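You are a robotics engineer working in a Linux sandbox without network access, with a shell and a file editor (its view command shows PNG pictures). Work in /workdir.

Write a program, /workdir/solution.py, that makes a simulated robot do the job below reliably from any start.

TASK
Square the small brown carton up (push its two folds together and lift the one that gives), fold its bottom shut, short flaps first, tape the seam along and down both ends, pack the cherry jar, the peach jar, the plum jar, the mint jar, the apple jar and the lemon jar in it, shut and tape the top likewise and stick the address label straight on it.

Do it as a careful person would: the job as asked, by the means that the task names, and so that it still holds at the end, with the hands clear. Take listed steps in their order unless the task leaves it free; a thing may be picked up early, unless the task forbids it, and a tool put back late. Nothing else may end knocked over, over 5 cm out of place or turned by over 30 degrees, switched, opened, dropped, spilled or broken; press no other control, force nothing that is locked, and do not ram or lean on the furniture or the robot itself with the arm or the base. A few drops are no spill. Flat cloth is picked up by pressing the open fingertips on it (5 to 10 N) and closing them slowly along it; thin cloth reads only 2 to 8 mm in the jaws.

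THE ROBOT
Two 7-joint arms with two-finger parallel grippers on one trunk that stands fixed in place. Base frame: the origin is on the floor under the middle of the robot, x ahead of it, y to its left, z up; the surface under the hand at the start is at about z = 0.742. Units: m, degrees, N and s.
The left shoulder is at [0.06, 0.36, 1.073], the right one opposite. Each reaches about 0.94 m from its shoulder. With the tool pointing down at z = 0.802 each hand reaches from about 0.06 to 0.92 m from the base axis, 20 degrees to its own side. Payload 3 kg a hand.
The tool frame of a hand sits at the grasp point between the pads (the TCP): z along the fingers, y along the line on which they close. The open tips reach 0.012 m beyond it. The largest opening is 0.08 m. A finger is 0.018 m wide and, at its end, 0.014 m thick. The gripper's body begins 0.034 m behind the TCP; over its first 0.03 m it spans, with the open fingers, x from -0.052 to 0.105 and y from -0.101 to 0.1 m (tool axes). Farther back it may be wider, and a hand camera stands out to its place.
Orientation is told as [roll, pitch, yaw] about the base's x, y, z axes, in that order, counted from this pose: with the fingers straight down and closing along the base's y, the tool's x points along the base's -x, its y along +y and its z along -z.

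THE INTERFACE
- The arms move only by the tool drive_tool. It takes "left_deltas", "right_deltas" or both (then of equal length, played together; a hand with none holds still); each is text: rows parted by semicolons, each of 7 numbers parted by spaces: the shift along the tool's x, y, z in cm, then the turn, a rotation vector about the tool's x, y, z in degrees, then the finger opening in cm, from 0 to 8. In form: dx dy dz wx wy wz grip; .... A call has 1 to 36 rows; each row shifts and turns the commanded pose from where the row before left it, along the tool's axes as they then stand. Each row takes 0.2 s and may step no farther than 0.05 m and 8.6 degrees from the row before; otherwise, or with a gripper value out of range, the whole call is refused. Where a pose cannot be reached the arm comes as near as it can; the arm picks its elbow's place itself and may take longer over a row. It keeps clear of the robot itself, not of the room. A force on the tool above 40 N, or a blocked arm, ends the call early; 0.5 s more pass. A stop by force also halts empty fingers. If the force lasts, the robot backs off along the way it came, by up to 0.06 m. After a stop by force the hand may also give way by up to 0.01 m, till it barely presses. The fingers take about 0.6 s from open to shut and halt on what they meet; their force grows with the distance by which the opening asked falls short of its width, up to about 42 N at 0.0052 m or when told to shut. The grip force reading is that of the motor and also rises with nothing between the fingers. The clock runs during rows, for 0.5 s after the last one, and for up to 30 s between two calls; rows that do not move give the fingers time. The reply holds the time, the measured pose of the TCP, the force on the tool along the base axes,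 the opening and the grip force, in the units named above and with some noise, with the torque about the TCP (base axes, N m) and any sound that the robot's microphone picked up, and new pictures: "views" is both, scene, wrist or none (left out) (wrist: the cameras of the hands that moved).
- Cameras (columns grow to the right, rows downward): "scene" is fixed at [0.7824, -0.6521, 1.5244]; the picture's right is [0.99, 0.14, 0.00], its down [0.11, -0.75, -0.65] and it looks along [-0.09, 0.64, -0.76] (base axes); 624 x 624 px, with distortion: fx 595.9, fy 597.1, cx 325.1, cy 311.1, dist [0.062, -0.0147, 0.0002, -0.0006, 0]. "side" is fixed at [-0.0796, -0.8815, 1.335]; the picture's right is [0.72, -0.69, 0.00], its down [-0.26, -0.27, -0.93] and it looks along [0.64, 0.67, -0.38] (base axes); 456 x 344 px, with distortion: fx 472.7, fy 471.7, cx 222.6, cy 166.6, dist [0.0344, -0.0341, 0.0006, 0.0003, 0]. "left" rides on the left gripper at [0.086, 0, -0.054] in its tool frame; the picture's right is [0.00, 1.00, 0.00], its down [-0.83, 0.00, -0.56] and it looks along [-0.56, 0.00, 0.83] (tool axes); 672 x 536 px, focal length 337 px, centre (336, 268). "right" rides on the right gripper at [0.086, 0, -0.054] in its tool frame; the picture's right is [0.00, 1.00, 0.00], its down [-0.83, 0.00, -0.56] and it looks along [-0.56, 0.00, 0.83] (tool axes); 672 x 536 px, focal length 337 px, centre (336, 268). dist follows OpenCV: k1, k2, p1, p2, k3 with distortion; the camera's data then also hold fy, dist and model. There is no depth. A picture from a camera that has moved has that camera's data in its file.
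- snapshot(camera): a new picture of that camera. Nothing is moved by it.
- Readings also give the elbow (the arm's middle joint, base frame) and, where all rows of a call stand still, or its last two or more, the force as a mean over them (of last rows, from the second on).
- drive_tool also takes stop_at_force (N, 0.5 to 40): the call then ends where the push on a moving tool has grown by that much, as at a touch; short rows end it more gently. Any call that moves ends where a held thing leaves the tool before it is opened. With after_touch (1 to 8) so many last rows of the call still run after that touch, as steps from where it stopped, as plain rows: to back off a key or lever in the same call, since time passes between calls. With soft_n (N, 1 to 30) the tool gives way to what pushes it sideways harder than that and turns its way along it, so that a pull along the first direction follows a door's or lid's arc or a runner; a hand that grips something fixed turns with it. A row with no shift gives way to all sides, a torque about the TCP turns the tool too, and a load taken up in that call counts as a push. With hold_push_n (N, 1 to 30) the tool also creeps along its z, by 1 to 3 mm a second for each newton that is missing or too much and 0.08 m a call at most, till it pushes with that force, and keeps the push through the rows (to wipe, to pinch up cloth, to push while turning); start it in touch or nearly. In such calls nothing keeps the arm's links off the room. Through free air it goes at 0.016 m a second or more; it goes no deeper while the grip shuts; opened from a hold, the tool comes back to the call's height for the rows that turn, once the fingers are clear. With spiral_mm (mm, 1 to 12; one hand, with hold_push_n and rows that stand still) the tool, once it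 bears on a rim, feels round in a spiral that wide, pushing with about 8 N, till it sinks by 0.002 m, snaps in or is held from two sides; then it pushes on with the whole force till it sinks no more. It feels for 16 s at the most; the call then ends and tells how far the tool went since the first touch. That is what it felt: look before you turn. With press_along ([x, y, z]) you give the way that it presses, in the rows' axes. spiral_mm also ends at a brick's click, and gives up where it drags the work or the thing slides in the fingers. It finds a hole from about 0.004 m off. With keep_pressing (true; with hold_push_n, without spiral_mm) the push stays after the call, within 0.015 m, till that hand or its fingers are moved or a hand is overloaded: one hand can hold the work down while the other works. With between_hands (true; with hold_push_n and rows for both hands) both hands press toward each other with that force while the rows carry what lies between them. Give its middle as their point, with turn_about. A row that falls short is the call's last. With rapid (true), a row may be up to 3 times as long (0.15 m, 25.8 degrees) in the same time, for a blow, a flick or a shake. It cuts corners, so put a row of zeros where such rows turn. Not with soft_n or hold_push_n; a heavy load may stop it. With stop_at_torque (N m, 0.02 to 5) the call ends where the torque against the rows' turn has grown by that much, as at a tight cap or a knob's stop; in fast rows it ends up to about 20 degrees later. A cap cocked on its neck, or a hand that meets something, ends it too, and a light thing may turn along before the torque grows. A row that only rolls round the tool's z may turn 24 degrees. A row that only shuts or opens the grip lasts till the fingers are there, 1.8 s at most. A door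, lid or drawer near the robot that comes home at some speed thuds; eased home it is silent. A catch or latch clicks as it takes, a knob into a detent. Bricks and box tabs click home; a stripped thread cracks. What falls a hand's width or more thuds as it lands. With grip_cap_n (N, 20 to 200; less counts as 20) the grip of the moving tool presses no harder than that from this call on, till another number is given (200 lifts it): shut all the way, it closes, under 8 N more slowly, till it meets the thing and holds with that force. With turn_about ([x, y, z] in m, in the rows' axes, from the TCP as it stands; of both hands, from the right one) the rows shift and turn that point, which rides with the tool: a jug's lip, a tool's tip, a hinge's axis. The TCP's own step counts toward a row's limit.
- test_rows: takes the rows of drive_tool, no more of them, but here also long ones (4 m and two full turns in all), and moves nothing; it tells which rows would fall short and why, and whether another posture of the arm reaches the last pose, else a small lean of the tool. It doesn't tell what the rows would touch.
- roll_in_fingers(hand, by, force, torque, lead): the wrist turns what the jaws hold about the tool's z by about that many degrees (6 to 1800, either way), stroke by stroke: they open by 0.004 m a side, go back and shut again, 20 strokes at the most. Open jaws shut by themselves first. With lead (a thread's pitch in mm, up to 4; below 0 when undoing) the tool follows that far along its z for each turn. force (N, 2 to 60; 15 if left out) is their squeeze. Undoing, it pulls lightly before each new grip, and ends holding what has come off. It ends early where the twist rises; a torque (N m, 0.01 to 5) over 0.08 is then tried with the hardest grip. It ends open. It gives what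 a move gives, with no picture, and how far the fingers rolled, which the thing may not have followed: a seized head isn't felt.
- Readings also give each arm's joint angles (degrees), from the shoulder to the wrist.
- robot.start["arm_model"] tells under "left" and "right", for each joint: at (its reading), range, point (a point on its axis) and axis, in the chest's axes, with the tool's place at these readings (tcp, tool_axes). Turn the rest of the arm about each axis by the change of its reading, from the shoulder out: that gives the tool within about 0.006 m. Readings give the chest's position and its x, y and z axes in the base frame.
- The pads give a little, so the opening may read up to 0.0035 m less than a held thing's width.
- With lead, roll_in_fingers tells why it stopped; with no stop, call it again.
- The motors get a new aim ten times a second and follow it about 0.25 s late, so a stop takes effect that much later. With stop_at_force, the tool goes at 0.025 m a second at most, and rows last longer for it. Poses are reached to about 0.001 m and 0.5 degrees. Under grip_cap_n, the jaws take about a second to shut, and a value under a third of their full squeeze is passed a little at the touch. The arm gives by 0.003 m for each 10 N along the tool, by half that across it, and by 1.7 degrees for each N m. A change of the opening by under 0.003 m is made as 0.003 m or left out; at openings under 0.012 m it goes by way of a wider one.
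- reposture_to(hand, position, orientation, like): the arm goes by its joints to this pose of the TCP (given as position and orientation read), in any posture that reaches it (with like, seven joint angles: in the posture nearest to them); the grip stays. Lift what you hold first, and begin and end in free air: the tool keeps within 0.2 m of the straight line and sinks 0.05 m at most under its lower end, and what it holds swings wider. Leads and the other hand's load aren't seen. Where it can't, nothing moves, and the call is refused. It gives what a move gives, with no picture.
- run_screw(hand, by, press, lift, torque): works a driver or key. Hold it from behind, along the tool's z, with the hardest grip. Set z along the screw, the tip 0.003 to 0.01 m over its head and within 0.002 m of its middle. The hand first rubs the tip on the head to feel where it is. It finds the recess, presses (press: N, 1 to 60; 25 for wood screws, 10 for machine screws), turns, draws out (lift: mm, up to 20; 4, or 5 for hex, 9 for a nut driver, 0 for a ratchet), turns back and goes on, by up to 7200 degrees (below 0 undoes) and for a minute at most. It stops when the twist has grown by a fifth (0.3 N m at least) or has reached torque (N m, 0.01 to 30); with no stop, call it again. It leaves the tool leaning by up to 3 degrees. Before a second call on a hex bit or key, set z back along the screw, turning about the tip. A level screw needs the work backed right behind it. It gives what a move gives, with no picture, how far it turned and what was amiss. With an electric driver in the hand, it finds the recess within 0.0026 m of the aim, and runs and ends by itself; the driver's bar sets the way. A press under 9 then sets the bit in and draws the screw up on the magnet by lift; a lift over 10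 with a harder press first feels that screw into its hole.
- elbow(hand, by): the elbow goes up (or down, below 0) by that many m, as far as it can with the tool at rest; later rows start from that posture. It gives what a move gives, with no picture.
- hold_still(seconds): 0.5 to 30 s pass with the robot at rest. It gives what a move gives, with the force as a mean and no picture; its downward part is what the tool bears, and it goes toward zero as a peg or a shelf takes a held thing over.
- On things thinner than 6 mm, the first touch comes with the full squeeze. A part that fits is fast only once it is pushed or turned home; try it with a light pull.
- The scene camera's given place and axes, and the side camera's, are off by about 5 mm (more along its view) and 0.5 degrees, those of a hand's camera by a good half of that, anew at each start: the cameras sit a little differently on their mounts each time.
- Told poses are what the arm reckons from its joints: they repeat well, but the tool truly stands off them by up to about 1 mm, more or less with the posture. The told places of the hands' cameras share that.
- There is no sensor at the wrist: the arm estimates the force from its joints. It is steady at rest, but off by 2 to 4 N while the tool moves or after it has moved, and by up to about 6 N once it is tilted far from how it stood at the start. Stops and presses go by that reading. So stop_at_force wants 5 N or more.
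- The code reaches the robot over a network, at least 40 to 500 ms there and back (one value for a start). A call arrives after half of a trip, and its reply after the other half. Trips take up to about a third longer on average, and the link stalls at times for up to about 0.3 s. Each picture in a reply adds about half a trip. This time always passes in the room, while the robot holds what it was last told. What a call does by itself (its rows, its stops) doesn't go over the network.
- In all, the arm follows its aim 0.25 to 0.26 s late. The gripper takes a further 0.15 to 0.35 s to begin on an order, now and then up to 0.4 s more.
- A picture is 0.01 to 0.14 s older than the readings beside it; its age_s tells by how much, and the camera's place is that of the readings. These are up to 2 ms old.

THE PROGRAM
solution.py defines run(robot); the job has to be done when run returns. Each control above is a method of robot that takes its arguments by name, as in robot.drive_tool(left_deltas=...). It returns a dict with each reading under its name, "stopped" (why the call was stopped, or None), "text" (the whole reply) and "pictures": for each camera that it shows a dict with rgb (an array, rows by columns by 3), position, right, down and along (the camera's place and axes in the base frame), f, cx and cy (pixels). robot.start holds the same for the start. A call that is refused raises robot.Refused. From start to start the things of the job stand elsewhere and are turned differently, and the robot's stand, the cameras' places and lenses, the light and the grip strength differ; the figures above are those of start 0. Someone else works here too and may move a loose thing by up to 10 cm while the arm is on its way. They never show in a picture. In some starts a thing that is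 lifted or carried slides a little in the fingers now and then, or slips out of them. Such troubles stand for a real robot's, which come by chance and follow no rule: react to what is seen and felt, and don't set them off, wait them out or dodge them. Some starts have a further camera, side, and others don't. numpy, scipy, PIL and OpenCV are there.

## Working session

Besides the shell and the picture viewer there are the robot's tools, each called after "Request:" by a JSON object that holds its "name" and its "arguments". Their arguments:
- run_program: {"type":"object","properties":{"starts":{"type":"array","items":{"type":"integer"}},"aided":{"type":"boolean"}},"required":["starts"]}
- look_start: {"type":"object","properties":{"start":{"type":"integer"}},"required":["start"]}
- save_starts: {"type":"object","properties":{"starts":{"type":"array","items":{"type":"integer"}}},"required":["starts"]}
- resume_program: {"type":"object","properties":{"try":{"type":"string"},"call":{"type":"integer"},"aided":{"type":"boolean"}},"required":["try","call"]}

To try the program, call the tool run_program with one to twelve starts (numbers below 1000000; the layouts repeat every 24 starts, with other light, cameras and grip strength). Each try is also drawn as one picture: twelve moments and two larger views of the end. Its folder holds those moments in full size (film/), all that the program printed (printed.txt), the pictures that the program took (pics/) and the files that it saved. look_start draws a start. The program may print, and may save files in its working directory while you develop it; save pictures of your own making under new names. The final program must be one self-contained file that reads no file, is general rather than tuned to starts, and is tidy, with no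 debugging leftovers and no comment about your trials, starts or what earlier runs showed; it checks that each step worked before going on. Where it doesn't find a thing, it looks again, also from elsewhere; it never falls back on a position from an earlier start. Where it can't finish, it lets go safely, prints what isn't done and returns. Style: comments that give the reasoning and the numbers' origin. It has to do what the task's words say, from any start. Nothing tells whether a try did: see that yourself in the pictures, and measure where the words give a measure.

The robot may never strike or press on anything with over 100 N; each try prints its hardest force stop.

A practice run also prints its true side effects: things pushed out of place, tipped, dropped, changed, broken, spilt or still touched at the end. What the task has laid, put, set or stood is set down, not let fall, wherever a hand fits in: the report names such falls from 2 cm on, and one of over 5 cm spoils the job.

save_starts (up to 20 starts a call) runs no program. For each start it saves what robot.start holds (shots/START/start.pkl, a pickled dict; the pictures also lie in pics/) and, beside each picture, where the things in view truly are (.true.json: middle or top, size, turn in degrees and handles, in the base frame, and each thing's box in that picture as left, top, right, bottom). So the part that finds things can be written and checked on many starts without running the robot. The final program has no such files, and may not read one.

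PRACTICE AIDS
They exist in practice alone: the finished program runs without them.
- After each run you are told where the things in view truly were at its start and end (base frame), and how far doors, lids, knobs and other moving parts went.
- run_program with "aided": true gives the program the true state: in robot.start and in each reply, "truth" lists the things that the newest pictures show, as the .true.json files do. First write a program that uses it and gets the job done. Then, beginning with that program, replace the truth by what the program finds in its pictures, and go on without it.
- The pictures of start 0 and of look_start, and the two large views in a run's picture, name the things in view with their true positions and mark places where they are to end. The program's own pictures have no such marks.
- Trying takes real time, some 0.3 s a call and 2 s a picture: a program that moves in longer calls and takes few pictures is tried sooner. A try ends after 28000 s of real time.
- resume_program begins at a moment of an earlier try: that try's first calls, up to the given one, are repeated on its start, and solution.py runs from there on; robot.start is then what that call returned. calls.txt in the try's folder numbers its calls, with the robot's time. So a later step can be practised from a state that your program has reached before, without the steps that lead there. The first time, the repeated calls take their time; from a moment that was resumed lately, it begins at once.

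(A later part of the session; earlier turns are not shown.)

Request:
{"name": "run_program", "arguments": {"starts": [1,104,110], "aided": true}}

```text
start 1: the program ran to its end; ended at 138 s after 76 calls; force stops 0; side effects: gift peach is still touched; picture: runs/087_start1/film.png
truly, at the start (base frame, m): small brown carton middle [0.642, 0.169, 0.744], turned -77.0 degrees; cherry jar middle [0.625, 0.363, 0.77], turned -122.0 degrees; small brown carton inside top [0.603, 0.16, 0.82], turned -77.0 degrees; peach jar middle [0.72, 0.382, 0.77], turned -5.0 degrees; plum jar middle [0.796, 0.363, 0.77], turned 80.0 degrees; mint jar middle [0.663, -0.207, 0.77], turned -48.0 degrees; apple jar middle [0.765, -0.108, 0.77], turned 106.0 degrees; lemon jar middle [0.9, -0.147, 0.77], turned 32.0 degrees; address label middle [0.76, -0.245, 0.817], turned -90.0 degrees; small brown carton right bottom flap middle [0.606, -0.024, 0.746], turned to -0.0 degrees (shut 90.0, open 0.0); small brown carton back bottom flap middle [0.595, 0.004, 0.753], turned to 0.0 degrees (shut 90.0, open 0.0); small brown carton left bottom flap middle [0.557, 0.18, 0.75], turned to 0.0 degrees (shut 90.0, open 0.0); small brown carton right wall middle [0.683, -0.006, 0.746], turned to 2.0 degrees (shut 90.0, open 0.0); small brown carton back wall middle [0.676, 0.023, 0.753], turned to 178.0 degrees (shut 90.0, open 0.0); small brown carton front bottom flap middle [0.56, 0.15, 0.744], turned to 0.0 degrees (shut 90.0, open 0.0); small brown carton left wall middle [0.635, 0.199, 0.75], turned to 2.0 degrees (shut 90.0, open 0.0)
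truly, at the end (base frame, m): cherry jar middle [0.625, 0.363, 0.77], turned -122.0 degrees; small brown carton inside top [0.602, 0.162, 0.821], turned -77.0 degrees; peach jar middle [0.764, 0.435, 0.911], turned -2.0 degrees; plum jar middle [0.796, 0.363, 0.77], turned 80.0 degrees; mint jar middle [0.617, -0.193, 0.765], turned -15.0 degrees; apple jar middle [0.711, -0.17, 0.765], turned 59.0 degrees; lemon jar middle [0.9, -0.147, 0.77], turned 32.0 degrees; address label middle [0.76, -0.245, 0.817], turned -90.0 degrees; red tape gun middle [0.802, 0.512, 0.771], turned 8.0 degrees; small brown carton left top flap middle [0.712, 0.219, 0.75], turned to 0.0 degrees (shut 90.0, open 0.0); small brown carton front top flap middle [0.723, 0.191, 0.744], turned to -0.0 degrees (shut 90.0, open 0.0); small brown carton left wall middle [0.634, 0.201, 0.75], turned to 2.0 degrees (shut 90.0, open 0.0); carton leaflet middle [0.961, 0.14, 0.875], turned -92.0 degrees; small brown carton left bottom flap middle [0.556, 0.183, 0.75], turned to 0.0 degrees (shut 90.0, open 0.0); small brown carton front bottom flap middle [0.559, 0.152, 0.744], turned to -0.0 degrees (shut 90.0, open 0.0); label feeder middle [0.786, -0.245, 0.779], turned -90.0 degrees
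truly, parts that move: small brown carton right bottom flap turns from 90 (shut) to 0 (open) degrees: -0 at the start, -0 to -0 on the way, -0 at the end; small brown carton back bottom flap turns from 90 (shut) to 0 (open) degrees: 0 at the start, 0 to 0 on the way, 0 at the end; small brown carton left bottom flap turns from 90 (shut) to 0 (open) degrees: 0 at the start, 0 to 0 on the way, 0 at the end; small brown carton right wall turns from 90 (shut) to 0 (open) degrees: 2 at the start, 2 to 2 on the way, 2 at the end; small brown carton back wall turns from 90 (shut) to 0 (open) degrees: 178 at the start, 178 to 178 on the way, 178 at the end; small brown carton front bottom flap turns from 90 (shut) to 0 (open) degrees: 0 at the start, 0 to 0 on the way, -0 at the end; small brown carton left wall turns from 90 (shut) to 0 (open) degrees: 2 at the start, 2 to 2 on the way, 2 at the end; small brown carton left top flap turns from 90 (shut) to 0 (open) degrees: 0 at the start, 0 to 0 on the way, 0 at the end

start 104: the program ran to its end; ended at 214 s after 115 calls; force stops 1, the hardest at 40 N; side effects: gift plum is still touched; picture: runs/087_start104/film.png
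truly, at the start (base frame, m): small brown carton middle [0.67, 0.1, 0.744], turned -91.0 degrees; cherry jar middle [0.638, 0.264, 0.77], turned -98.0 degrees; small brown carton inside top [0.63, 0.101, 0.82], turned -91.0 degrees; peach jar middle [0.716, 0.28, 0.77], turned -7.0 degrees; plum jar middle [0.801, 0.249, 0.77], turned -87.0 degrees; mint jar middle [0.634, -0.266, 0.77], turned -154.0 degrees; apple jar middle [0.747, -0.244, 0.77], turned -178.0 degrees; lemon jar middle [0.819, -0.215, 0.77], turned 10.0 degrees; address label middle [0.76, -0.345, 0.817], turned -90.0 degrees; label feeder middle [0.786, -0.345, 0.779], turned -90.0 degrees; small brown carton left wall middle [0.67, 0.13, 0.75], turned to 2.0 degrees (shut 90.0, open 0.0); small brown carton left bottom flap middle [0.59, 0.131, 0.75], turned to 0.0 degrees (shut 90.0, open 0.0); small brown carton left top flap middle [0.75, 0.129, 0.75], turned to 0.0 degrees (shut 90.0, open 0.0); small brown carton front bottom flap middle [0.586, 0.101, 0.744], turned to 0.0 degrees (shut 90.0, open 0.0); small brown carton right wall middle [0.668, -0.08, 0.746], turned to 2.0 degrees (shut 90.0, open 0.0); small brown carton right bottom flap middle [0.588, -0.079, 0.746], turned to -0.0 degrees (shut 90.0, open 0.0)
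truly, at the end (base frame, m): small brown carton middle [0.67, 0.1, 0.744], turned -91.0 degrees; cherry jar middle [0.634, 0.259, 0.77], turned -97.0 degrees; small brown carton inside top [0.63, 0.101, 0.82], turned -91.0 degrees; peach jar middle [0.681, 0.321, 0.765], turned -67.0 degrees; plum jar middle [0.801, 0.25, 0.911], turned -87.0 degrees; mint jar middle [0.681, -0.241, 0.765], turned -160.0 degrees; apple jar middle [0.734, -0.2, 0.765], turned 32.0 degrees; lemon jar middle [0.6, -0.385, 0.77], turned 9.0 degrees; address label middle [0.76, -0.345, 0.817], turned -90.0 degrees; small brown carton left top flap middle [0.75, 0.129, 0.75], turned to 0.0 degrees (shut 90.0, open 0.0); small brown carton front top flap middle [0.754, 0.099, 0.744], turned to 0.0 degrees (shut 90.0, open 0.0); red tape gun middle [0.787, 0.43, 0.771], turned 19.0 degrees; small brown carton left wall middle [0.67, 0.13, 0.75], turned to 2.0 degrees (shut 90.0, open 0.0); carton leaflet middle [0.955, 0.055, 0.875], turned -87.0 degrees; small brown carton left bottom flap middle [0.59, 0.131, 0.75], turned to 0.0 degrees (shut 90.0, open 0.0); small brown carton front bottom flap middle [0.586, 0.101, 0.744], turned to 0.0 degrees (shut 90.0, open 0.0)
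truly, parts that move: small brown carton left wall turns from 90 (shut) to 0 (open) degrees: 2 at the start, 2 to 2 on the way, 2 at the end; small brown carton left bottom flap turns from 90 (shut) to 0 (open) degrees: 0 at the start, 0 to 0 on the way, 0 at the end; small brown carton left top flap turns from 90 (shut) to 0 (open) degrees: 0 at the start, 0 to 0 on the way, 0 at the end; small brown carton front bottom flap turns from 90 (shut) to 0 (open) degrees: 0 at the start, 0 to 0 on the way, 0 at the end; small brown carton right wall turns from 90 (shut) to 0 (open) degrees: 2 at the start, 2 to 2 on the way, 2 at the end; small brown carton right bottom flap turns from 90 (shut) to 0 (open) degrees: -0 at the start, -0 to -0 on the way, -0 at the end; small brown carton right top flap turns from 90 (shut) to 0 (open) degrees: -0 at the start, -0 to -0 on the way, -0 at the end; small brown carton front top flap turns from 90 (shut) to 0 (open) degrees: 0 at the start, 0 to 0 on the way, 0 at the end

start 110: the program ran to its end; ended at 29 s after 22 calls; force stops 0; side effects: gift plum is still touched; picture: runs/087_start110/film.png
truly, at the start (base frame, m): small brown carton middle [0.635, 0.198, 0.744], turned -80.0 degrees; cherry jar middle [0.614, 0.364, 0.77], turned 38.0 degrees; small brown carton inside top [0.596, 0.191, 0.82], turned -80.0 degrees; peach jar middle [0.7, 0.362, 0.77], turned -178.0 degrees; plum jar middle [0.796, 0.377, 0.77], turned -17.0 degrees; mint jar middle [0.678, -0.116, 0.77], turned -1.0 degrees; apple jar middle [0.596, -0.197, 0.77], turned -48.0 degrees; lemon jar middle [0.893, -0.171, 0.77], turned 74.0 degrees; address label middle [0.744, -0.228, 0.817], turned -95.0 degrees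; small brown carton left wall middle [0.63, 0.227, 0.75], turned to 2.0 degrees (shut 90.0, open 0.0); small brown carton left top flap middle [0.709, 0.241, 0.75], turned to 0.0 degrees (shut 90.0, open 0.0); small brown carton left bottom flap middle [0.551, 0.214, 0.75], turned to 0.0 degrees (shut 90.0, open 0.0); small brown carton front top flap middle [0.718, 0.212, 0.744], turned to 0.0 degrees (shut 90.0, open 0.0); small brown carton front bottom flap middle [0.553, 0.183, 0.744], turned to 0.0 degrees (shut 90.0, open 0.0); red tape gun middle [0.794, 0.502, 0.771], turned -3.0 degrees; small brown carton right bottom flap middle [0.587, 0.007, 0.746], turned to -0.0 degrees (shut 90.0, open 0.0)
truly, at the end (base frame, m): cherry jar middle [0.614, 0.364, 0.77], turned 38.0 degrees; small brown carton inside top [0.596, 0.191, 0.82], turned -80.0 degrees; peach jar middle [0.7, 0.362, 0.77], turned -178.0 degrees; plum jar middle [0.795, 0.378, 0.911], turned -17.0 degrees; mint jar middle [0.678, -0.116, 0.77], turned -1.0 degrees; apple jar middle [0.596, -0.197, 0.77], turned -48.0 degrees; lemon jar middle [0.893, -0.171, 0.77], turned 74.0 degrees; address label middle [0.744, -0.228, 0.817], turned -95.0 degrees; red tape gun middle [0.794, 0.502, 0.771], turned -3.0 degrees; small brown carton left top flap middle [0.709, 0.241, 0.75], turned to 0.0 degrees (shut 90.0, open 0.0); small brown carton front top flap middle [0.718, 0.212, 0.744], turned to 0.0 degrees (shut 90.0, open 0.0); small brown carton left wall middle [0.63, 0.227, 0.75], turned to 2.0 degrees (shut 90.0, open 0.0); carton leaflet middle [0.958, 0.116, 0.875], turned -91.0 degrees; small brown carton left bottom flap middle [0.551, 0.214, 0.75], turned to 0.0 degrees (shut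 90.0, open 0.0); small brown carton front bottom flap middle [0.553, 0.183, 0.744], turned to 0.0 degrees (shut 90.0, open 0.0); small brown carton back top flap middle [0.744, 0.065, 0.753], turned to 0.0 degrees (shut 90.0, open 0.0)
truly, parts that move: small brown carton left wall turns from 90 (shut) to 0 (open) degrees: 2 at the start, 2 to 2 on the way, 2 at the end; small brown carton left top flap turns from 90 (shut) to 0 (open) degrees: 0 at the start, 0 to 0 on the way, 0 at the end; small brown carton left bottom flap turns from 90 (shut) to 0 (open) degrees: 0 at the start, 0 to 0 on the way, 0 at the end; small brown carton front top flap turns from 90 (shut) to 0 (open) degrees: 0 at the start, 0 to 0 on the way, 0 at the end; small brown carton front bottom flap turns from 90 (shut) to 0 (open) degrees: 0 at the start, 0 to 0 on the way, 0 at the end; small brown carton right bottom flap turns from 90 (shut) to 0 (open) degrees: -0 at the start, -0 to -0 on the way, -0 at the end; small brown carton right wall turns from 90 (shut) to 0 (open) degrees: 2 at the start, 2 to 2 on the way, 2 at the end; small brown carton right top flap turns from 90 (shut) to 0 (open) degrees: -0 at the start, -0 to -0 on the way, -0 at the end
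```

```bash
cd /workdir && ls runs | tail -8 && grep -E "CASE|FALLEN|DONE|skip|CRASH|STOP|Error|Trouble" runs/087_*/log.txt | cut -c1-220 | head -60; cat exp_fall2.py
```

```text
085_start130
085_start131
086_start105
086_start116
086_start2
087_start1
087_start104
087_start110
runs/087_start1/log.txt:== CASE apple
runs/087_start1/log.txt:  FALLEN apple [  0.7154  -0.1611 150.    ] [0.713, -0.165, 0.765] 90
runs/087_start1/log.txt:skip apple there is no room to stand the apple jar up
runs/087_start1/log.txt:== CASE lemon
runs/087_start1/log.txt:skip lemon no way to grip the lemon jar
runs/087_start1/log.txt:== CASE mint
runs/087_start1/log.txt:  FALLEN mint [ 0.6189 -0.1921 70.    ] [0.617, -0.193, 0.765] 90
runs/087_start1/log.txt:skip mint there is no room to stand the mint jar up
runs/087_start1/log.txt:== CASE peach
runs/087_start1/log.txt:== CRASH Traceback (most recent call last):
runs/087_start1/log.txt:TypeError: 'NoneType' object is not subscriptable
runs/087_start104/log.txt:== CASE peach
runs/087_start104/log.txt:DONE peach [0.6795 0.3176 0.798 ] [0.681, 0.321, 0.765] 90
runs/087_start104/log.txt:== CASE lemon
runs/087_start104/log.txt:  FALLEN lemon [  0.812   -0.1949 110.    ] [0.813, -0.196, 0.765] 90
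runs/087_start104/log.txt:  FALLEN lemon [ 0.806  -0.1979 10.    ] [0.813, -0.196, 0.765] 90
runs/087_start104/log.txt:DONE lemon [ 0.6012 -0.3847  0.798 ] [0.6, -0.385, 0.77] 0
runs/087_start104/log.txt:== CASE mint
runs/087_start104/log.txt:  FALLEN mint [  0.68    -0.2423 290.    ] [0.68, -0.242, 0.765] 90
runs/087_start104/log.txt:skip mint there is no room to stand the mint jar up
runs/087_start104/log.txt:== CASE apple
runs/087_start104/log.txt:93 take_jar:1234  |r 0.741,-0.249,0.797 lag 1.9,0.6,6.8 F -0,2,-1 g57.2/0 q21,47,-13,91,14,44,60 STOP stopped in row 1 (right hand): the force on the tool passed its limit at 40 N (the readings 
runs/087_start104/log.txt:DONE apple [ 0.7293 -0.2128  0.798 ] [0.734, -0.2, 0.765] 90
runs/087_start104/log.txt:== CASE plum
runs/087_start104/log.txt:== CRASH Traceback (most recent call last):
runs/087_start104/log.txt:TypeError: 'NoneType' object is not subscriptable
runs/087_start110/log.txt:== CASE plum
runs/087_start110/log.txt:== CRASH Traceback (most recent call last):
runs/087_start110/log.txt:TypeError: 'NoneType' object is not subscriptable
if not src: job.survey()
room=job.room
rng=np.random.default_rng(int(abs(job.flat.origin[1])*1e5))
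def drop(hand,name):
    job.take_jar(hand,name,[PARK_GRIP],[0])
    old=room.jars[name]
    arms.go(hand,arms.aim[hand].raised_to(TRANSIT))
    for _ in range(300):
        at=old+vec(*rng.uniform(-.06,.06,2),0); lean=rng.choice([-50,50]); tw=rng.uniform(-105,195)
        if hand=='left' and 30<abs(tw)<150: continue
        g=room.jar_grip(hand,name,at,[0.03],[lean],twists=[tw])
        if g and at[0]>room.front+0.06 and room.clearance(at+circle(JAR_R,12)-JAR_H*Z,[name])>0.01: break
    yaw=g[0]
    job.swing_to(hand,vec(*at[:2],TRANSIT),yaw,0)
    arms.go(hand,upright_grip(vec(*at[:2],TABLE+0.13),yaw,lean,0),upright_grip(vec(*at[:2],TABLE+0.068),yaw,lean,0),wait=1)
    arms.set_grip(hand,8); raise Slipped(name)
_ff=find_fallen_jar
def ff(*a):
    f=_ff(*a); log("  FALLEN",a[1],f and f.pose,P.T[a[1]+" jar"]["centre"],P.T[a[1]+" jar"]["tilt"]); return f
Job.survey.__globals__["find_fallen_jar"]=ff
for k,name in enumerate(rng.permutation(list(room.jars))):
    name=str(name); log("== CASE",name)
    try:
        job.carry(name,drop); log("DONE",name,room.jars[name],P.T[name+" jar"]["centre"],P.T[name+" jar"]["tilt"])
    except Trouble as e:
        hand=job.hand_for(name); log("skip",name,e); arms.go(hand,arms.aim[hand].opened(8).raised_to(1.0))
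raise Trouble("done")
```

```bash
cd /workdir && wc -l src/* && cat src/f_job.py
```

```text
  107 src/a_base.py
  370 src/b_see.py
  198 src/c_arms.py
  114 src/d_room.py
  141 src/e_poses.py
  915 src/f_job.py
 1845 total


# ---------------------------------------------------------------- the job

# Survey stations: x, distance to each side, z, yaw (camera outward), roll (outward), pitch.
STATIONS = ((0.70, 0.225, 1.05, 0, 0, 0), (0.68, 0.225, 1.05, 0, 0, 22), (0.70, 0.27, 1.04, 90, 15, 0))
# Where the jars go, in the task's order: a, n, the hand's yaw and lean, and the side to which the jar is
# then pushed. The hand cannot reach the corners, and the middle ones go first, while there is room for it.
SLOTS = ((0, -0.027, -50, 0, 0), (0, 0.027, -50, 0, 0), (0.05, 0.015, 0, 5, 1),
         (0.05, -0.015, 0, 5, 0), (-0.05, -0.015, 180, 5, -1), (-0.05, 0.015, 180, 5, 0))
# Postures with the right hand at the carton's near end and the left one at its far end, the elbows apart.
NEAR_END, FAR_END = (0, 0, 35, 135, 15, 30, -6), (-5, 30, 30, 90, -5, 50, -130)
# With the elbow straight up, the left shoulder does not wind itself up to its stop while the gun goes round the carton.
GUN_ALOFT = (5, 14, 0, 95, 0, 90, -170)


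class Job:
    def __init__(self, robot):
        self.arms, self.room = Arms(robot), Room()
        self.flat, self.angle = None, 2.0  # the lying carton and how far it is open
        self.work = None                   # where it is to stand
        self.box, self.skew = None, 0.0    # the standing carton and how far it is out of square
        self.spread = (-85, -85)           # the angles at which its long flaps rest
        self.packed = []                   # the places of the jars in it
        self.gun_home = None               # where the tape gun lay, while it is away from there
        self.hold = None                   # how it sits in the fingers, while it is held

    def withdraw(self, *hands):
        """Up, and back to the hand's own side."""
        for hand in hands:
            self.arms.go(hand, self.arms.aim[hand].raised_to(0.98))
            y = min(self.work.origin[1] + 0.38 * SIDE[hand], self.room.wall - 0.22)
            self.arms.repose(hand, Pose((0.52, y, 1.07), DOWN, 8))

    def flank(self):
        """Both hands over the standing carton's sides, cameras outward. The one nearer its middle goes first."""
        box = self.box
        for hand in sorted(HANDS, key=lambda hand: abs(box.local(self.arms.aim[hand].place)[1])):
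            self.arms.repose(hand, Pose(box.at(0, 0.14 * SIDE[hand], 0.16), box.down(-90 * SIDE[hand]), 8))

    # ------------------------------------------------------------ finding things

    def survey(self):
        arms = self.arms
        views = [arms.view(hand, arms.reply["pictures"][hand]) for hand in HANDS]
        for hand in HANDS:  # the readings are rounded; from here on the aims are known exactly
            arms.repose(hand, arms.aim[hand], arms.reply[hand + "_joint angles"])
        # The carton lies where both hands reach; the stations are laid round it.
        middle = locate(views, lying_outline, cardness, TABLE, (0.69, 0.03, 0), (0.12, 0.15), 24)[0].origin[1]
        for shift in (vec(0, 0, 0), vec(-0.06, 0.03, 0.03), vec(0.02, -0.04, -0.03)):
            for x, across, z, yaw, roll, pitch in STATIONS:
                arms.both(lambda hand: [Pose(shift + (x, middle - 0.02 + SIDE[hand] * across, z),
                                             down(-SIDE[hand] * yaw, SIDE[hand] * roll, pitch), 8)], wait=1)
                views += arms.look(*HANDS)
            missing = self.read_room(views, middle)
            if not missing:
                return self.choose_work_place()
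            views = views[-2 * len(STATIONS):]
        raise Trouble("not found: " + ", ".join(missing))

    def read_room(self, views, middle):
        """Finds everything in the survey's pictures and returns what is missing."""
        room = self.room
        lids = name_jars(gather_lids(views, (0.76, middle), (0.25, 0.55)), list(JAR_TINTS))
        self.arms.mounts = fit_mounts([group for group in lids.values() if len(group) > 1])
        for view in views:
            view.remount(self.arms.mounts[view.hand])
        room.jars = {name: lid_place(group) for name, group in lids.items()}
        # The gun is looked for left of the carton, the label's feeder right of it and the leaflet behind it.
        fits = {"carton": locate(views, lying_outline, cardness, TABLE, (0.69, middle, 0), 0.13, 24),
                "tape gun": locate(views, gun_outline, redness, GUN_Z, (0.7, middle + 0.35, 0), 0.16, 36, *HANDLE_FIT),
                "label": locate(views, label_outline, whiteness, LABEL_Z, (0.78, middle - 0.36, 0), 0.19, 42),
                "leaflet": locate(views, leaflet_outline, greyness, TABLE, (0.87, middle, 0), (0.06, 0.1), 6)}
        self.flat, room.gun, room.label, room.leaflet = (frame for frame, _, _ in fits.values())
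        room.front, right, room.wall = table_edges(views, middle)
        room.right = min(right, room.label.origin[1] - 0.06)  # the feeder stands on the table
        return [name for name, (_, _, share) in fits.items() if share < 0.35] + [
            name + " jar" for name in JAR_TINTS if len(lids.get(name, ())) < 2]

    def choose_work_place(self):
        """At the table's edge and turned by 20 degrees, both arms get round the carton, the gun too.

        Of those places it takes the one nearest the middle that leaves the hands clear of gun and feeder.
        """
        def merit(box):
            poses = [fold_pose(box, hand, -88) + 0.025 * SIDE[hand] * box.left for hand in HANDS]
            poses += [clamp_pose(hand, box.at(-0.068, 0, 0.05), box.heading, 0, -0.025) for hand in HANDS]
            poses += [fold_pose(box, "right", 90), rim_pose(box, 0, -0.068, 38),
                      clamp_pose("right", box.origin + (0.07, 0, 0.084), 10, 90, -0.01)]
            free = min(self.room.room_for(pose, self.room.jars) for pose in poses)
            return min(free, 0.015) - 0.02 * abs(box.origin[1] - 0.02)

        places = [Frame(self.room.front + 0.068, y, 20, UPRIGHT) for y in np.arange(-0.01, 0.131, 0.01)]
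        self.work = max(places, key=merit)

    def find_lying(self, views, angles, spread):
        """Fits the lying carton, which is open by about one of these angles."""
        fits = [locate(views, lying_outline, cardness, TABLE, self.flat.pose, 0.12, 18, [angle], [spread])
                for angle in angles]
        flat, (angle,), share = max(fits, key=lambda fit: fit[2])
        if share > 0.4:
            self.flat, self.angle = flat, angle
        return share > 0.4

    def look_at_lying(self, angles, spread):
        """Both cameras look in from above the folds."""
        arms = self.arms
        for shift in (0, -0.05, 0.04):
            flat = self.flat
            arms.together({hand: [arms.aim[hand].raised_to(0.93)] for hand in HANDS})
            poses = {"left": Pose(flat.at(shift, 0.15, 0.24), flat.down(-90), 8),
                     "right": Pose(flat.at(shift, -0.17, 0.24), flat.down(0, 15), 8)}
            for hand in sorted(HANDS, key=lambda hand: abs(flat.local(arms.aim[hand].place)[1])):
                arms.repose(hand, poses[hand])
            arms.together({hand: [pose] for hand, pose in poses.items()})
            views = arms.look(*HANDS)
            self.room.notice_jars(views, flat.origin[:2], (0.22, 0.42))
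            if self.find_lying(views, angles, spread):
                return
        raise Trouble("the lying carton is not to be seen")

    def find_box(self, views, flaps):
        """Fits the standing carton, its long flaps at about these angles. Returns their angles, or None."""
        skew, spread = (0, 0.1) if min(flaps) > 60 else (self.skew, 3)  # shut flaps hold it square
        box, (*angles, skew), share = locate(views, top_outline, cardness, self.box.origin[2], self.box.pose, 0.12, 15,
                                             [*flaps, skew], [8, 8, spread])
        if share < 0.4:
            return None
        self.box, self.skew = box, skew
        return angles

    def side_views(self, failure, hands=HANDS, lift=0.0):
        """The hands' cameras look in from the sides, from another place each time that they are asked."""
        for a, h in ((0, 0.15), (-0.04, 0.2), (0.04, 0.18)):
            box = self.box
            self.arms.together({hand: [Pose(box.at(a, 0.13 * SIDE[hand], h + lift), box.down(-90 * SIDE[hand]), 8)]
                                for hand in hands}, wait=1)
            yield self.arms.look(*hands)
        raise Trouble(failure)

    def look_at_box(self, flaps, hands=HANDS):
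        looks = self.side_views("the standing carton is not to be seen", hands)
        return next(filter(None, (self.find_box(views, flaps) for views in looks)))

    def look_at_open_box(self, lean):
        """Makes sure that the carton stands square, with its flaps up. From high up the fingers hide none of them."""
        self.flank()
        for views in self.side_views("the carton is not seen to stand open and square", lift=0.08):
            box, (_, skew), share = locate(views, rim_outline, cardness, self.box.origin[2], self.box.pose, 0.12, 21,
                                           [lean, 0], [4, 5])
            if share > 0.65 and abs(skew) < 8:
                self.box = box
                return

    # ------------------------------------------------------------ jars

    def hand_for(self, name):
        return "left" if self.room.jars[name][1] > self.work.origin[1] else "right"

    def keep_out(self):
        """Where the carton or the hands will come down to a jar's height before the jars are packed."""
        if self.room.carton:
            return []
        zones = [(self.work, (-0.165, 0.165), (-0.09, 0.09)), (self.work, (-0.115, 0.125), (-0.16, 0.16)),
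                 (self.work, (-0.09, -0.045), (-0.195, 0.195)),  # the cameras, when the carton is turned over
                 (self.room.gun, *OVER_HANDLE)]
        if self.box is None:
            zones += [(self.flat, (-FLAT_DEPTH, FLAT_DEPTH), (-FOLD, FOLD)),
                      (self.flat, (-0.101, 0.101), (0, FOLD + 0.08)),             # the left hand's body
                      (self.flat, (-0.025, 0.025), (-FOLD - 0.1, FOLD + 0.165))]  # its camera, and the right hand
        return zones

    def in_the_way(self, lid, margin=0.006):
        return any(outside(lid, *zone) < JAR_R + margin for zone in self.keep_out())

    def packable(self, hand, name, lid):
        return all(self.room.jar_grip(hand, name, lid, [PACK_GRIP], [lean]) for lean in (0, 5))

    def must_move(self, name):
        """Whether a jar can be taken and is in the way, or has a better place where an upright hand gets at it."""
        hand, lid = self.hand_for(name), self.room.jars[name]
        if not self.in_the_way(lid) and self.packable(hand, name, lid):
            return False
        grip = self.room.any_grip(hand, name, *PARKING)
        return bool(grip and self.free_spot(hand, name, *grip[1:3], self.in_the_way(lid)))

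    def clear_the_table(self):
        """Near jars go first, which makes room for a hand that leans over to the far ones."""
        jars = self.room.jars
        for _ in range(2 * len(JAR_TINTS)):
            name = next(filter(self.must_move, sorted(jars, key=lambda name: jars[name][0])), None)
            if not name:
                break
            self.carry(name, self.set_aside)
        if any(self.in_the_way(lid, 0) for lid in jars.values()):
            raise Trouble("the jars cannot be cleared away")

    def carry(self, name, errand, *details):
        """Runs an errand with a jar and tells whether it got there. One that slips out is found and stood up."""
        arms, hand = self.arms, self.hand_for(name)
        if arms.aim[other(hand)].place[2] < 1.05:
            self.withdraw(other(hand))
        with suppress(Slipped):
            errand(hand, name, *details)
            return True
        for _ in range(4):
            fallen = self.look_below(hand, name)
            if not fallen:
                return False
            with suppress(Slipped):
                self.stand_up(hand, name, fallen)
        raise Trouble(f"the {name} jar does not get back on its foot")

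    def look_below(self, hand, name):
        """Finds a jar that has left the hand. Returns its Frame if it lies on its side."""
        arms, views = self.arms, []
        below = self.room.jars[name] = vec(*arms.aim[hand].place[:2], TABLE + JAR_H)
        arms.go(hand, arms.aim[hand].raised_to(TRANSIT), arms.aim[hand].raised_to(TRANSIT + 0.05).opened(8))
        for yaw in (0, -90, 20, -60):
            arms.repose(hand, Pose((min(below[0], 0.75), below[1], TRANSIT + 0.08), down(yaw * SIDE[hand]), 8))
            views += arms.look(hand)
            if name in self.room.notice_jars(views[-1:], below[:2], 0.2, self.is_packed):
                return None
        fallen = find_fallen_jar(views, name, below, 0.2)
        if not fallen or self.room.in_carton(fallen.origin):
            raise Trouble(f"the {name} jar slipped out and is lost or out of reach")
        return fallen

    def stand_up(self, hand, name, fallen):
        """Grips a fallen jar with the camera at its lid's end, and leans back by 70 degrees.

        Any more would put the hand on the table. It is enough: a jar settles upright from a tilt of up to 39.
        """
        arms, room = self.arms, self.room
        depth, height = -0.028, -0.015  # the TCP under a standing jar's lid, at the grip and at the setting down

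        def over(jar):
            return vec(*jar.at(0.008, 0)[:2], TABLE + JAR_H)

        # Where the last joint falls short, the jaws turn the jar into line.
        twist = (SIDE[hand] * (bearing(hand, fallen.origin) - fallen.heading) - 45) % 360 - 135
        for lean in (20, 25, 15, 10, 5):
            grip = room.jar_grip(hand, name, over(fallen), [depth], [lean], twists=[np.clip(twist, -112, 202)])
            if grip and self.free_spot(hand, name, lean - 70, height, True):
                break
        else:
            raise Trouble(f"there is no room to stand the {name} jar up")
        self.swing_to(hand, over(fallen) + 0.1 * Z, grip[0], lean, wait=1)
        fallen = find_fallen_jar(arms.look(hand), name, fallen.origin, 0.03)
        if fallen:
            pose = upright_grip(over(fallen) + depth * Z, grip[0], lean, JAR_OPEN + 0.6)
            arms.go(hand, pose + 0.05 * Z, pose + 0.01 * Z, step=0.012)
            arms.creep(hand, pose)
            arms.set_grip(hand, 0, grip_cap_n=200)
            if self.holds_jar(hand):
                return self.set_down(hand, name, lean - 70, height)
            arms.set_grip(hand, JAR_OPEN)

    def free_spot(self, hand, name, lean, height, at_need):
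        """The free place nearest the table's front on the hand's side and the yaw to set a jar down there, or None.

        At need it may be one from which the jar has to be moved once more before it is packed.
< truncated lines 270-646 >
...d.slid + GUN_HANDLE * sin(abs(hold.askew)), 0
            roll((near, heights[0], 74), step=0.005, wait=3)
            # Under load the roller locks on the edge, so it is eased round it.
            roll((near + 0.003, 0.001, 78), (near + 0.005, 0.009, 85), (near + 0.011, 0.015, 92),
                 (near + 0.021, 0.018, 100), step=0.008, swing=4, wait=2)
            if stuck:
                break
        else:
            raise Trouble("the tape does not take")
        top = 0.018 - arms.press("left", -Z, 0.003, hold.roller)[1]
        roll((near + 0.044, top, 100), step=0.008, wait=1)
        self.pin_carton()  # the tape now holds the flaps
        # The gun tips back on the way: below 135 degrees its blade would cut the tape at the far wall.
        # The arm's reach, and lower down the leaflet, allow no more than 143.
        far = near + 2 * end
        roll((0, top, 104), (0.046, top, 118), (far - 0.029, top, 143), step=0.012, swing=5)
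        roll((far - 0.016, top - 0.001, 143), (far - 0.004, top, 143), (far + 0.006, 0.004, 143), step=0.005)
        wall, _ = self.roll_on_wall(far + 0.009, heights, 143, force)
        # Tipped forward, the blade meets the tape. The roller eases off and goes on a little, which keeps that taut.
        arms.sounds = ""
        for k, pitch in enumerate(range(137, 116, -4)):
            roll((wall - 0.002 + 0.001 * k, -TAIL - 0.002 * (k + 1), pitch), swing=2, wait=2)
            if "snap" in arms.sounds or norm(arms.lag("left")) > 0.006:  # or the gun's frame bears on the carton
                break
        roll((wall + 0.012, -TAIL, pitch), (wall + 0.014, 0.04, 115), step=0.02)
        roll((0.05, 0.08, 90, 0.1))

    def taped(self):
        """Looks at both ends, and tells whether tape covers the seam and runs down each of them."""
        arms, box = self.arms, self.box
        arms.shift("right", 0.1 * Z)
        self.flank()
        if min(self.look_at_box((90, 90))) < 72:
            raise Trouble("the tape does not hold the flaps")
        box = self.box
        arms.repose("right", Pose(box.at(-0.14, -0.01, 0.11), box.down(0, 10), 8), NEAR_END)
        arms.repose("left", Pose(box.at(0.14, 0.01, 0.11), box.down(-180, -10), 8), FAR_END)
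        far, near = arms.look(*HANDS)
        self.flank()
        seam, end = [(a, CARD / 2) for a in np.linspace(-0.1, 0.1, 11)], HALF_L + CARD / 2
        depths = (-0.01, -0.018, -0.026, -0.034)  # the other strip's tails may reach up to here
        found = [tape_contrast([far, near], box, seam), tape_contrast([near], box, [(-end, h) for h in depths]),
                 tape_contrast([far], box, [(end, h) for h in depths])]
        return all((contrasts > 0.1).mean() > 0.7 for contrasts in found)  # tape gives 0.3, bare card 0

    def tape(self):
        for again in (0, 1):
            if again:
                self.arms.go("right", rim_pose(self.box, 0, -0.068, 38) + 0.08 * Z)
                self.pin_carton()
            self.carry_gun(self.bring_gun)
            self.lay_strip(5.2 + again)
            self.carry_gun(self.put_gun_back)
            if self.taped():
                return
        raise Trouble("the tape does not cover the seam and both ends")

    # ------------------------------------------------------------ turning over

    def turn_over(self):
        """Both hands lay the carton on its far end; then the left one lifts it upright by a flap."""
        arms, box, work = self.arms, self.box, self.work
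        # The hands clamp it near the end that comes up, so that they stay high over the table.
        start, heading = box.at(-0.068, 0, -0.024), 10
        lying = vec(work.origin[0] + 0.07, work.origin[1], TABLE + HALF_L + CARD / 2 + 0.068)
        rim = FLAP + WALL_H - 0.023  # from the clamp to the open flaps' edges

        def clamp(*stages, **options):
            arms.both(lambda hand: [clamp_pose(hand, *stage) for stage in stages], **options)

        for hand, like in (("left", (15, 25, 0, 125, 120, 70, -160)), ("right", (-10, 45, 20, 90, 65, 85, -130))):
            arms.repose(hand, clamp_pose(hand, start + 0.15 * Z, box.heading, 0, -0.04), like)
        clamp((start, box.heading, 0, -0.025), (start, box.heading, 0, -0.008), step=0.025)
        clamp((start, box.heading, 0, 0.005), step=0.003, wait=2)  # about 9 N
        arc = []
        for roll in np.linspace(0, 90, 13):
            place = start + (lying - start) * roll / 90
            place[2] = TABLE + 0.02 + (lying[2] - TABLE) * sin(roll) + rim * cos(roll)
            arc.append((place, box.heading + (heading - box.heading) * roll / 90, roll, 0.005))
        clamp(*arc, step=0.02)
        clamp((lying, heading, 90, 0.005), step=0.005, wait=2)
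        clamp((lying, heading, 90, -0.006), step=0.004)
        clamp((lying + 0.02 * Z, heading, 90, -0.03), (lying + 0.12 * Z, heading, 90, -0.05))
        self.withdraw("right")

        def carrying(place, yaw, roll, grip=0):
            return Pose(place, turn(Z, yaw) @ down(180, 0, roll - 90), grip)

        ahead = turn(Z, heading)
        pinch = carrying(lying + ahead @ vec(0.022 - rim, HALF_W, -0.058), heading, 0, 4)
        arms.repose("left", Pose((0.48, work.origin[1] + 0.18, 1.08), down(-90), 4))
        arms.repose("left", pinch + ahead @ vec(-0.08, 0.02, 0.12), (50, 32, 0, 135, -120, 85, -14))
        arms.go("left", pinch - 0.05 * ahead[:, 0], pinch, step=0.02, wait=1)
        self.pinch_flap("left")
        stand, arc = work.at(0.01, HALF_W, FLAP - 0.022), []
        for roll in np.linspace(0, 90, 13):
            place = pinch.place + (stand - pinch.place) * roll / 90
            place[2] = TABLE + 0.025 + (pinch.place[2] - TABLE) * cos(roll) + (stand[2] - TABLE) * sin(roll)
            arc.append(carrying(place, heading + (work.heading - heading) * roll / 90, roll))
        arms.go("left", *arc, step=0.02)
        arms.go("left", carrying(stand, work.heading, 90), step=0.006, wait=2)
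        arms.set_grip("left", 3)
        arms.shift("left", 0.1 * Z)
        self.box = work

    # ------------------------------------------------------------ packing

    def pack(self):
        self.room.carton = self.box
        for name, slot in zip(JAR_TINTS, SLOTS):
            for _ in range(4):
                try:
                    if self.carry(name, self.pack_jar, *slot):
                        break
                except Cramped:  # it was moved to where only a leaning hand gets it
                    self.carry(name, self.set_aside)
            else:
                raise Trouble(f"the {name} jar does not get into the carton")
        self.flank()
        views = []
        for pair in self.side_views("not all the jars are seen to stand in the carton"):
            views += pair
            self.spread = self.find_box(pair, self.spread) or self.spread
            lids = gather_lids(views, self.box.origin[:2], 0.13, TABLE + 1.5 * CARD + JAR_H)
            if sum(self.room.in_carton(lid_place(group)) for group in lids) >= len(SLOTS):
                self.room.carton = None
                return

    def pack_jar(self, hand, name, a, n, yaw, lean, push):
        arms, side = self.arms, SIDE[hand]
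        self.take_jar(hand, name, [PACK_GRIP], [lean])
        del self.room.jars[name]
        box = self.box
        yaw += box.heading

        def at(a, n, h, grip=0):
            return upright_grip(box.at(a, n, h), yaw, lean, grip)

        # The jar comes in from the side, between the short flaps. At the ends the floor is two cards thick.
        low = TABLE + (2 * CARD if a else CARD) + JAR_H + PACK_GRIP - UPRIGHT
        arms.go(hand, arms.aim[hand].raised_to(TRANSIT), step=0.03)
        self.swing_to(hand, box.at(0.9 * a, 0.17 * side, 0.11), yaw, lean)
        arms.go(hand, at(0.9 * a, n, 0.11), at(a, n, 0.06), wait=1)
        arms.go(hand, at(a, n, low + 0.006), step=0.012, wait=1)
        arms.go(hand, at(a, n, low), step=0.003, wait=2)
        if not self.holds_jar(hand):
            raise Slipped(name)
        arms.set_grip(hand, 5.4)
        arms.shift(hand, 0.025 * Z, step=0.012)
        if push:
            arms.go(hand, at(a, n - 0.045 * push, low + 0.025), at(a, n - 0.045 * push, low), step=0.012, wait=1)
            arms.go(hand, at(a, 0.0115 * push, low), step=0.005, wait=2)
            arms.go(hand, at(a, 0.005 * push, low), at(a, 0.005 * push, low + 0.03), step=0.015)
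        self.packed.append(vec(a, 0.048 * push if push else n))
        arms.go(hand, at(0.8 * a, 0, 0.11, JAR_OPEN))

    # ------------------------------------------------------------ the label

    def take_label(self):
        arms, room = self.arms, self.room
        for shift in (0, -0.04, 0.02, -0.02):
            label = room.label
            arms.repose("right", Pose(label.at(shift - 0.07, 0, 0.17), label.down(), 8))
            label, _, share = locate(arms.look("right"), label_outline, whiteness, LABEL_Z, label.pose, 0.12, 21)
            if share < 0.6:
                continue
            room.label = label
            # Its near end sticks out of the feeder. It is pinched a little above its plane, so as not to lever it.
            # Without a slant the wrist would not bend far enough for a feeder that is turned to the left.
            slant = np.clip(label.heading - bearing("right", label.origin) - 5, 0, 20)
            pinch = label_pose(label.at(LABEL_BITE - LABEL_L / 2, 0, 0.004), label.heading, slant, 3)
            arms.repose("right", pinch - 0.06 * label.along + 0.12 * Z, (-70, 70, 63, 122, -150, 36, 0))
            arms.go("right", pinch - 0.04 * label.along, pinch, step=0.02, wait=1)
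            arms.set_grip("right", 1.4)
            arms.set_grip("right", 0, grip_cap_n=25)
            arms.shift("right", 0.02 * Z, step=0.005)
            arms.shift("right", 0.04 * Z + 0.01 * label.along, step=0.008)
            arms.shift("right", 0.07 * Z + 0.01 * label.along, step=0.015)
            return slant
        raise Trouble("the label is not to be seen")

    def lay_label(self, slant):
        arms, box, free = self.arms, self.box, LABEL_L - LABEL_BITE

        def laying(h, back=0.0, grip=0):
            """The label hangs at 46 degrees. Its far end lands first, and the hand sinks round that end."""
            chord = free - np.interp(h, [0.018, 0.05], [0.0025, 0.0005])
            a = LABEL_L / 2 - np.sqrt(chord ** 2 - min(h, 0.07) ** 2)
            return label_pose(box.at(a - back, LABEL_N, CARD / 2 + h), box.heading, slant, grip)

        arms.go("right", laying(0.13), laying(0.09), step=0.03, wait=2)
        arms.go("right", *map(laying, (0.07, 0.06, 0.05, 0.04, 0.03, 0.024, 0.019)), step=0.006, wait=1)
        # The glue holds on to the lower finger, which is therefore drawn out slowly, along the label.
        arms.set_grip("right", 1.2)
        arms.go("right", laying(0.019, 0.035, 1.2), step=0.004, wait=1)
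        arms.go("right", label_pose(box.at(-0.12, LABEL_N, 0.14), box.heading, slant, 1.2))

    def dab_label(self):
        """From the middle outward, with about 10 N. Rubbing would drag the carton along."""
        arms, box = self.arms, self.box

        def dabbing(a, h, grip):
            return Pose(box.at(a, LABEL_N, CARD / 2 + TIP + h), box.down(), grip)

        heights = (0.012, *np.arange(0.005, -0.004, -CREEP), -0.003, -0.003, 0.012, 0.012)
        arms.repose("right", dabbing(0, 0.15, 0))
        for grip in (0, 4):
            arms.go("right", dabbing(0, 0.02, grip), wait=2)
            arms.go("right", *[dabbing(0.016 * place, h, grip) for place in (0, 1, 2, 3, -1, -2, -3) for h in heights])
        arms.shift("right", 0.1 * Z)

    def stick_label(self):
        """A label that is not on the carton afterwards may have stayed on its feeder, and is looked for there."""
        for _ in range(3):
            self.withdraw("left")
            with suppress(Slipped):
                self.lay_label(self.take_label())
                self.dab_label()
            self.arms.go("right", self.arms.aim["right"].raised_to(0.98).opened(8))
            self.flank()
            self.look_at_box((90, 90))
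            label, _, share = locate(self.arms.look(*HANDS), label_outline, whiteness, UPRIGHT + CARD / 2,
                                     (*self.box.at(0, LABEL_N)[:2], self.box.heading), 0.04, 21)
            if share > 0.5:
                self.withdraw(*HANDS)
                if abs(label.heading - self.box.heading) > 5:
                    raise Trouble("the label does not lie straight")
                return
        raise Trouble("the label does not get onto the carton")

    # ------------------------------------------------------------ all of it

    def steps(self):
        return [("find the things", self.survey),
                ("square the carton up", self.square_up),
                ("stand it bottom up", self.stand_bottom_up),
                ("spread the long bottom flaps", lambda: self.splay(11)),  # the pinching has bent them
                ("fold the bottom shut", lambda: self.fold_shut(112)),
                ("tape the bottom", self.tape),
                ("turn the carton over", self.turn_over),
                ("spread the long top flaps", lambda: self.splay(0)),
                ("pack the jars", self.pack),
                ("fold the top shut", lambda: self.fold_shut(106)),  # the jars stop the short flaps sooner
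                ("tape the top", self.tape),
                ("stick the label on", self.stick_label)]

    def let_go(self):
        """Lays the gun back, lowers whatever else is held till it bears on something, and takes the hands away."""
        arms, failures = self.arms, (Trouble, self.arms.robot.Refused)
        for hand in HANDS:
            arms.aim[hand] = arms.reading(hand).opened(arms.aim[hand].grip)
        with suppress(*failures):
            if self.hold and arms.opening("left") > GUN_HANDLE / 2:
                arms.shift("left", -0.1 * arms.aim["left"].axes @ self.hold.roller, step=0.005)  # 2 cm off the carton
                self.put_gun_back()
        holding = [hand for hand in HANDS if arms.aim[hand].grip == 0 and arms.opening(hand) > 0.0015]
        with suppress(*failures):
            if holding:
                drop = min(arms.aim[hand].place[2] for hand in holding) - TABLE - 0.03
                arms.together({hand: [arms.aim[hand] - drop * Z] for hand in holding}, step=0.01, stop_at_force=6)
        for hand in HANDS:
            with suppress(*failures):
                arms.set_grip(hand, min(100 * arms.opening(hand) + 1.2, 8))
                arms.go(hand, arms.aim[hand].raised_to(1.05), step=0.015)


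def run(robot):
    job = Job(robot)
    steps = job.steps()
    for index, (name, step) in enumerate(steps):
        try:
            step()
        except (Trouble, robot.Refused) as trouble:
            job.let_go()
            print(f"Stopped: {trouble}. Not done: {'; '.join(name for name, _ in steps[index:])}.")
            return
    print("The carton is packed, taped and labelled.")
```

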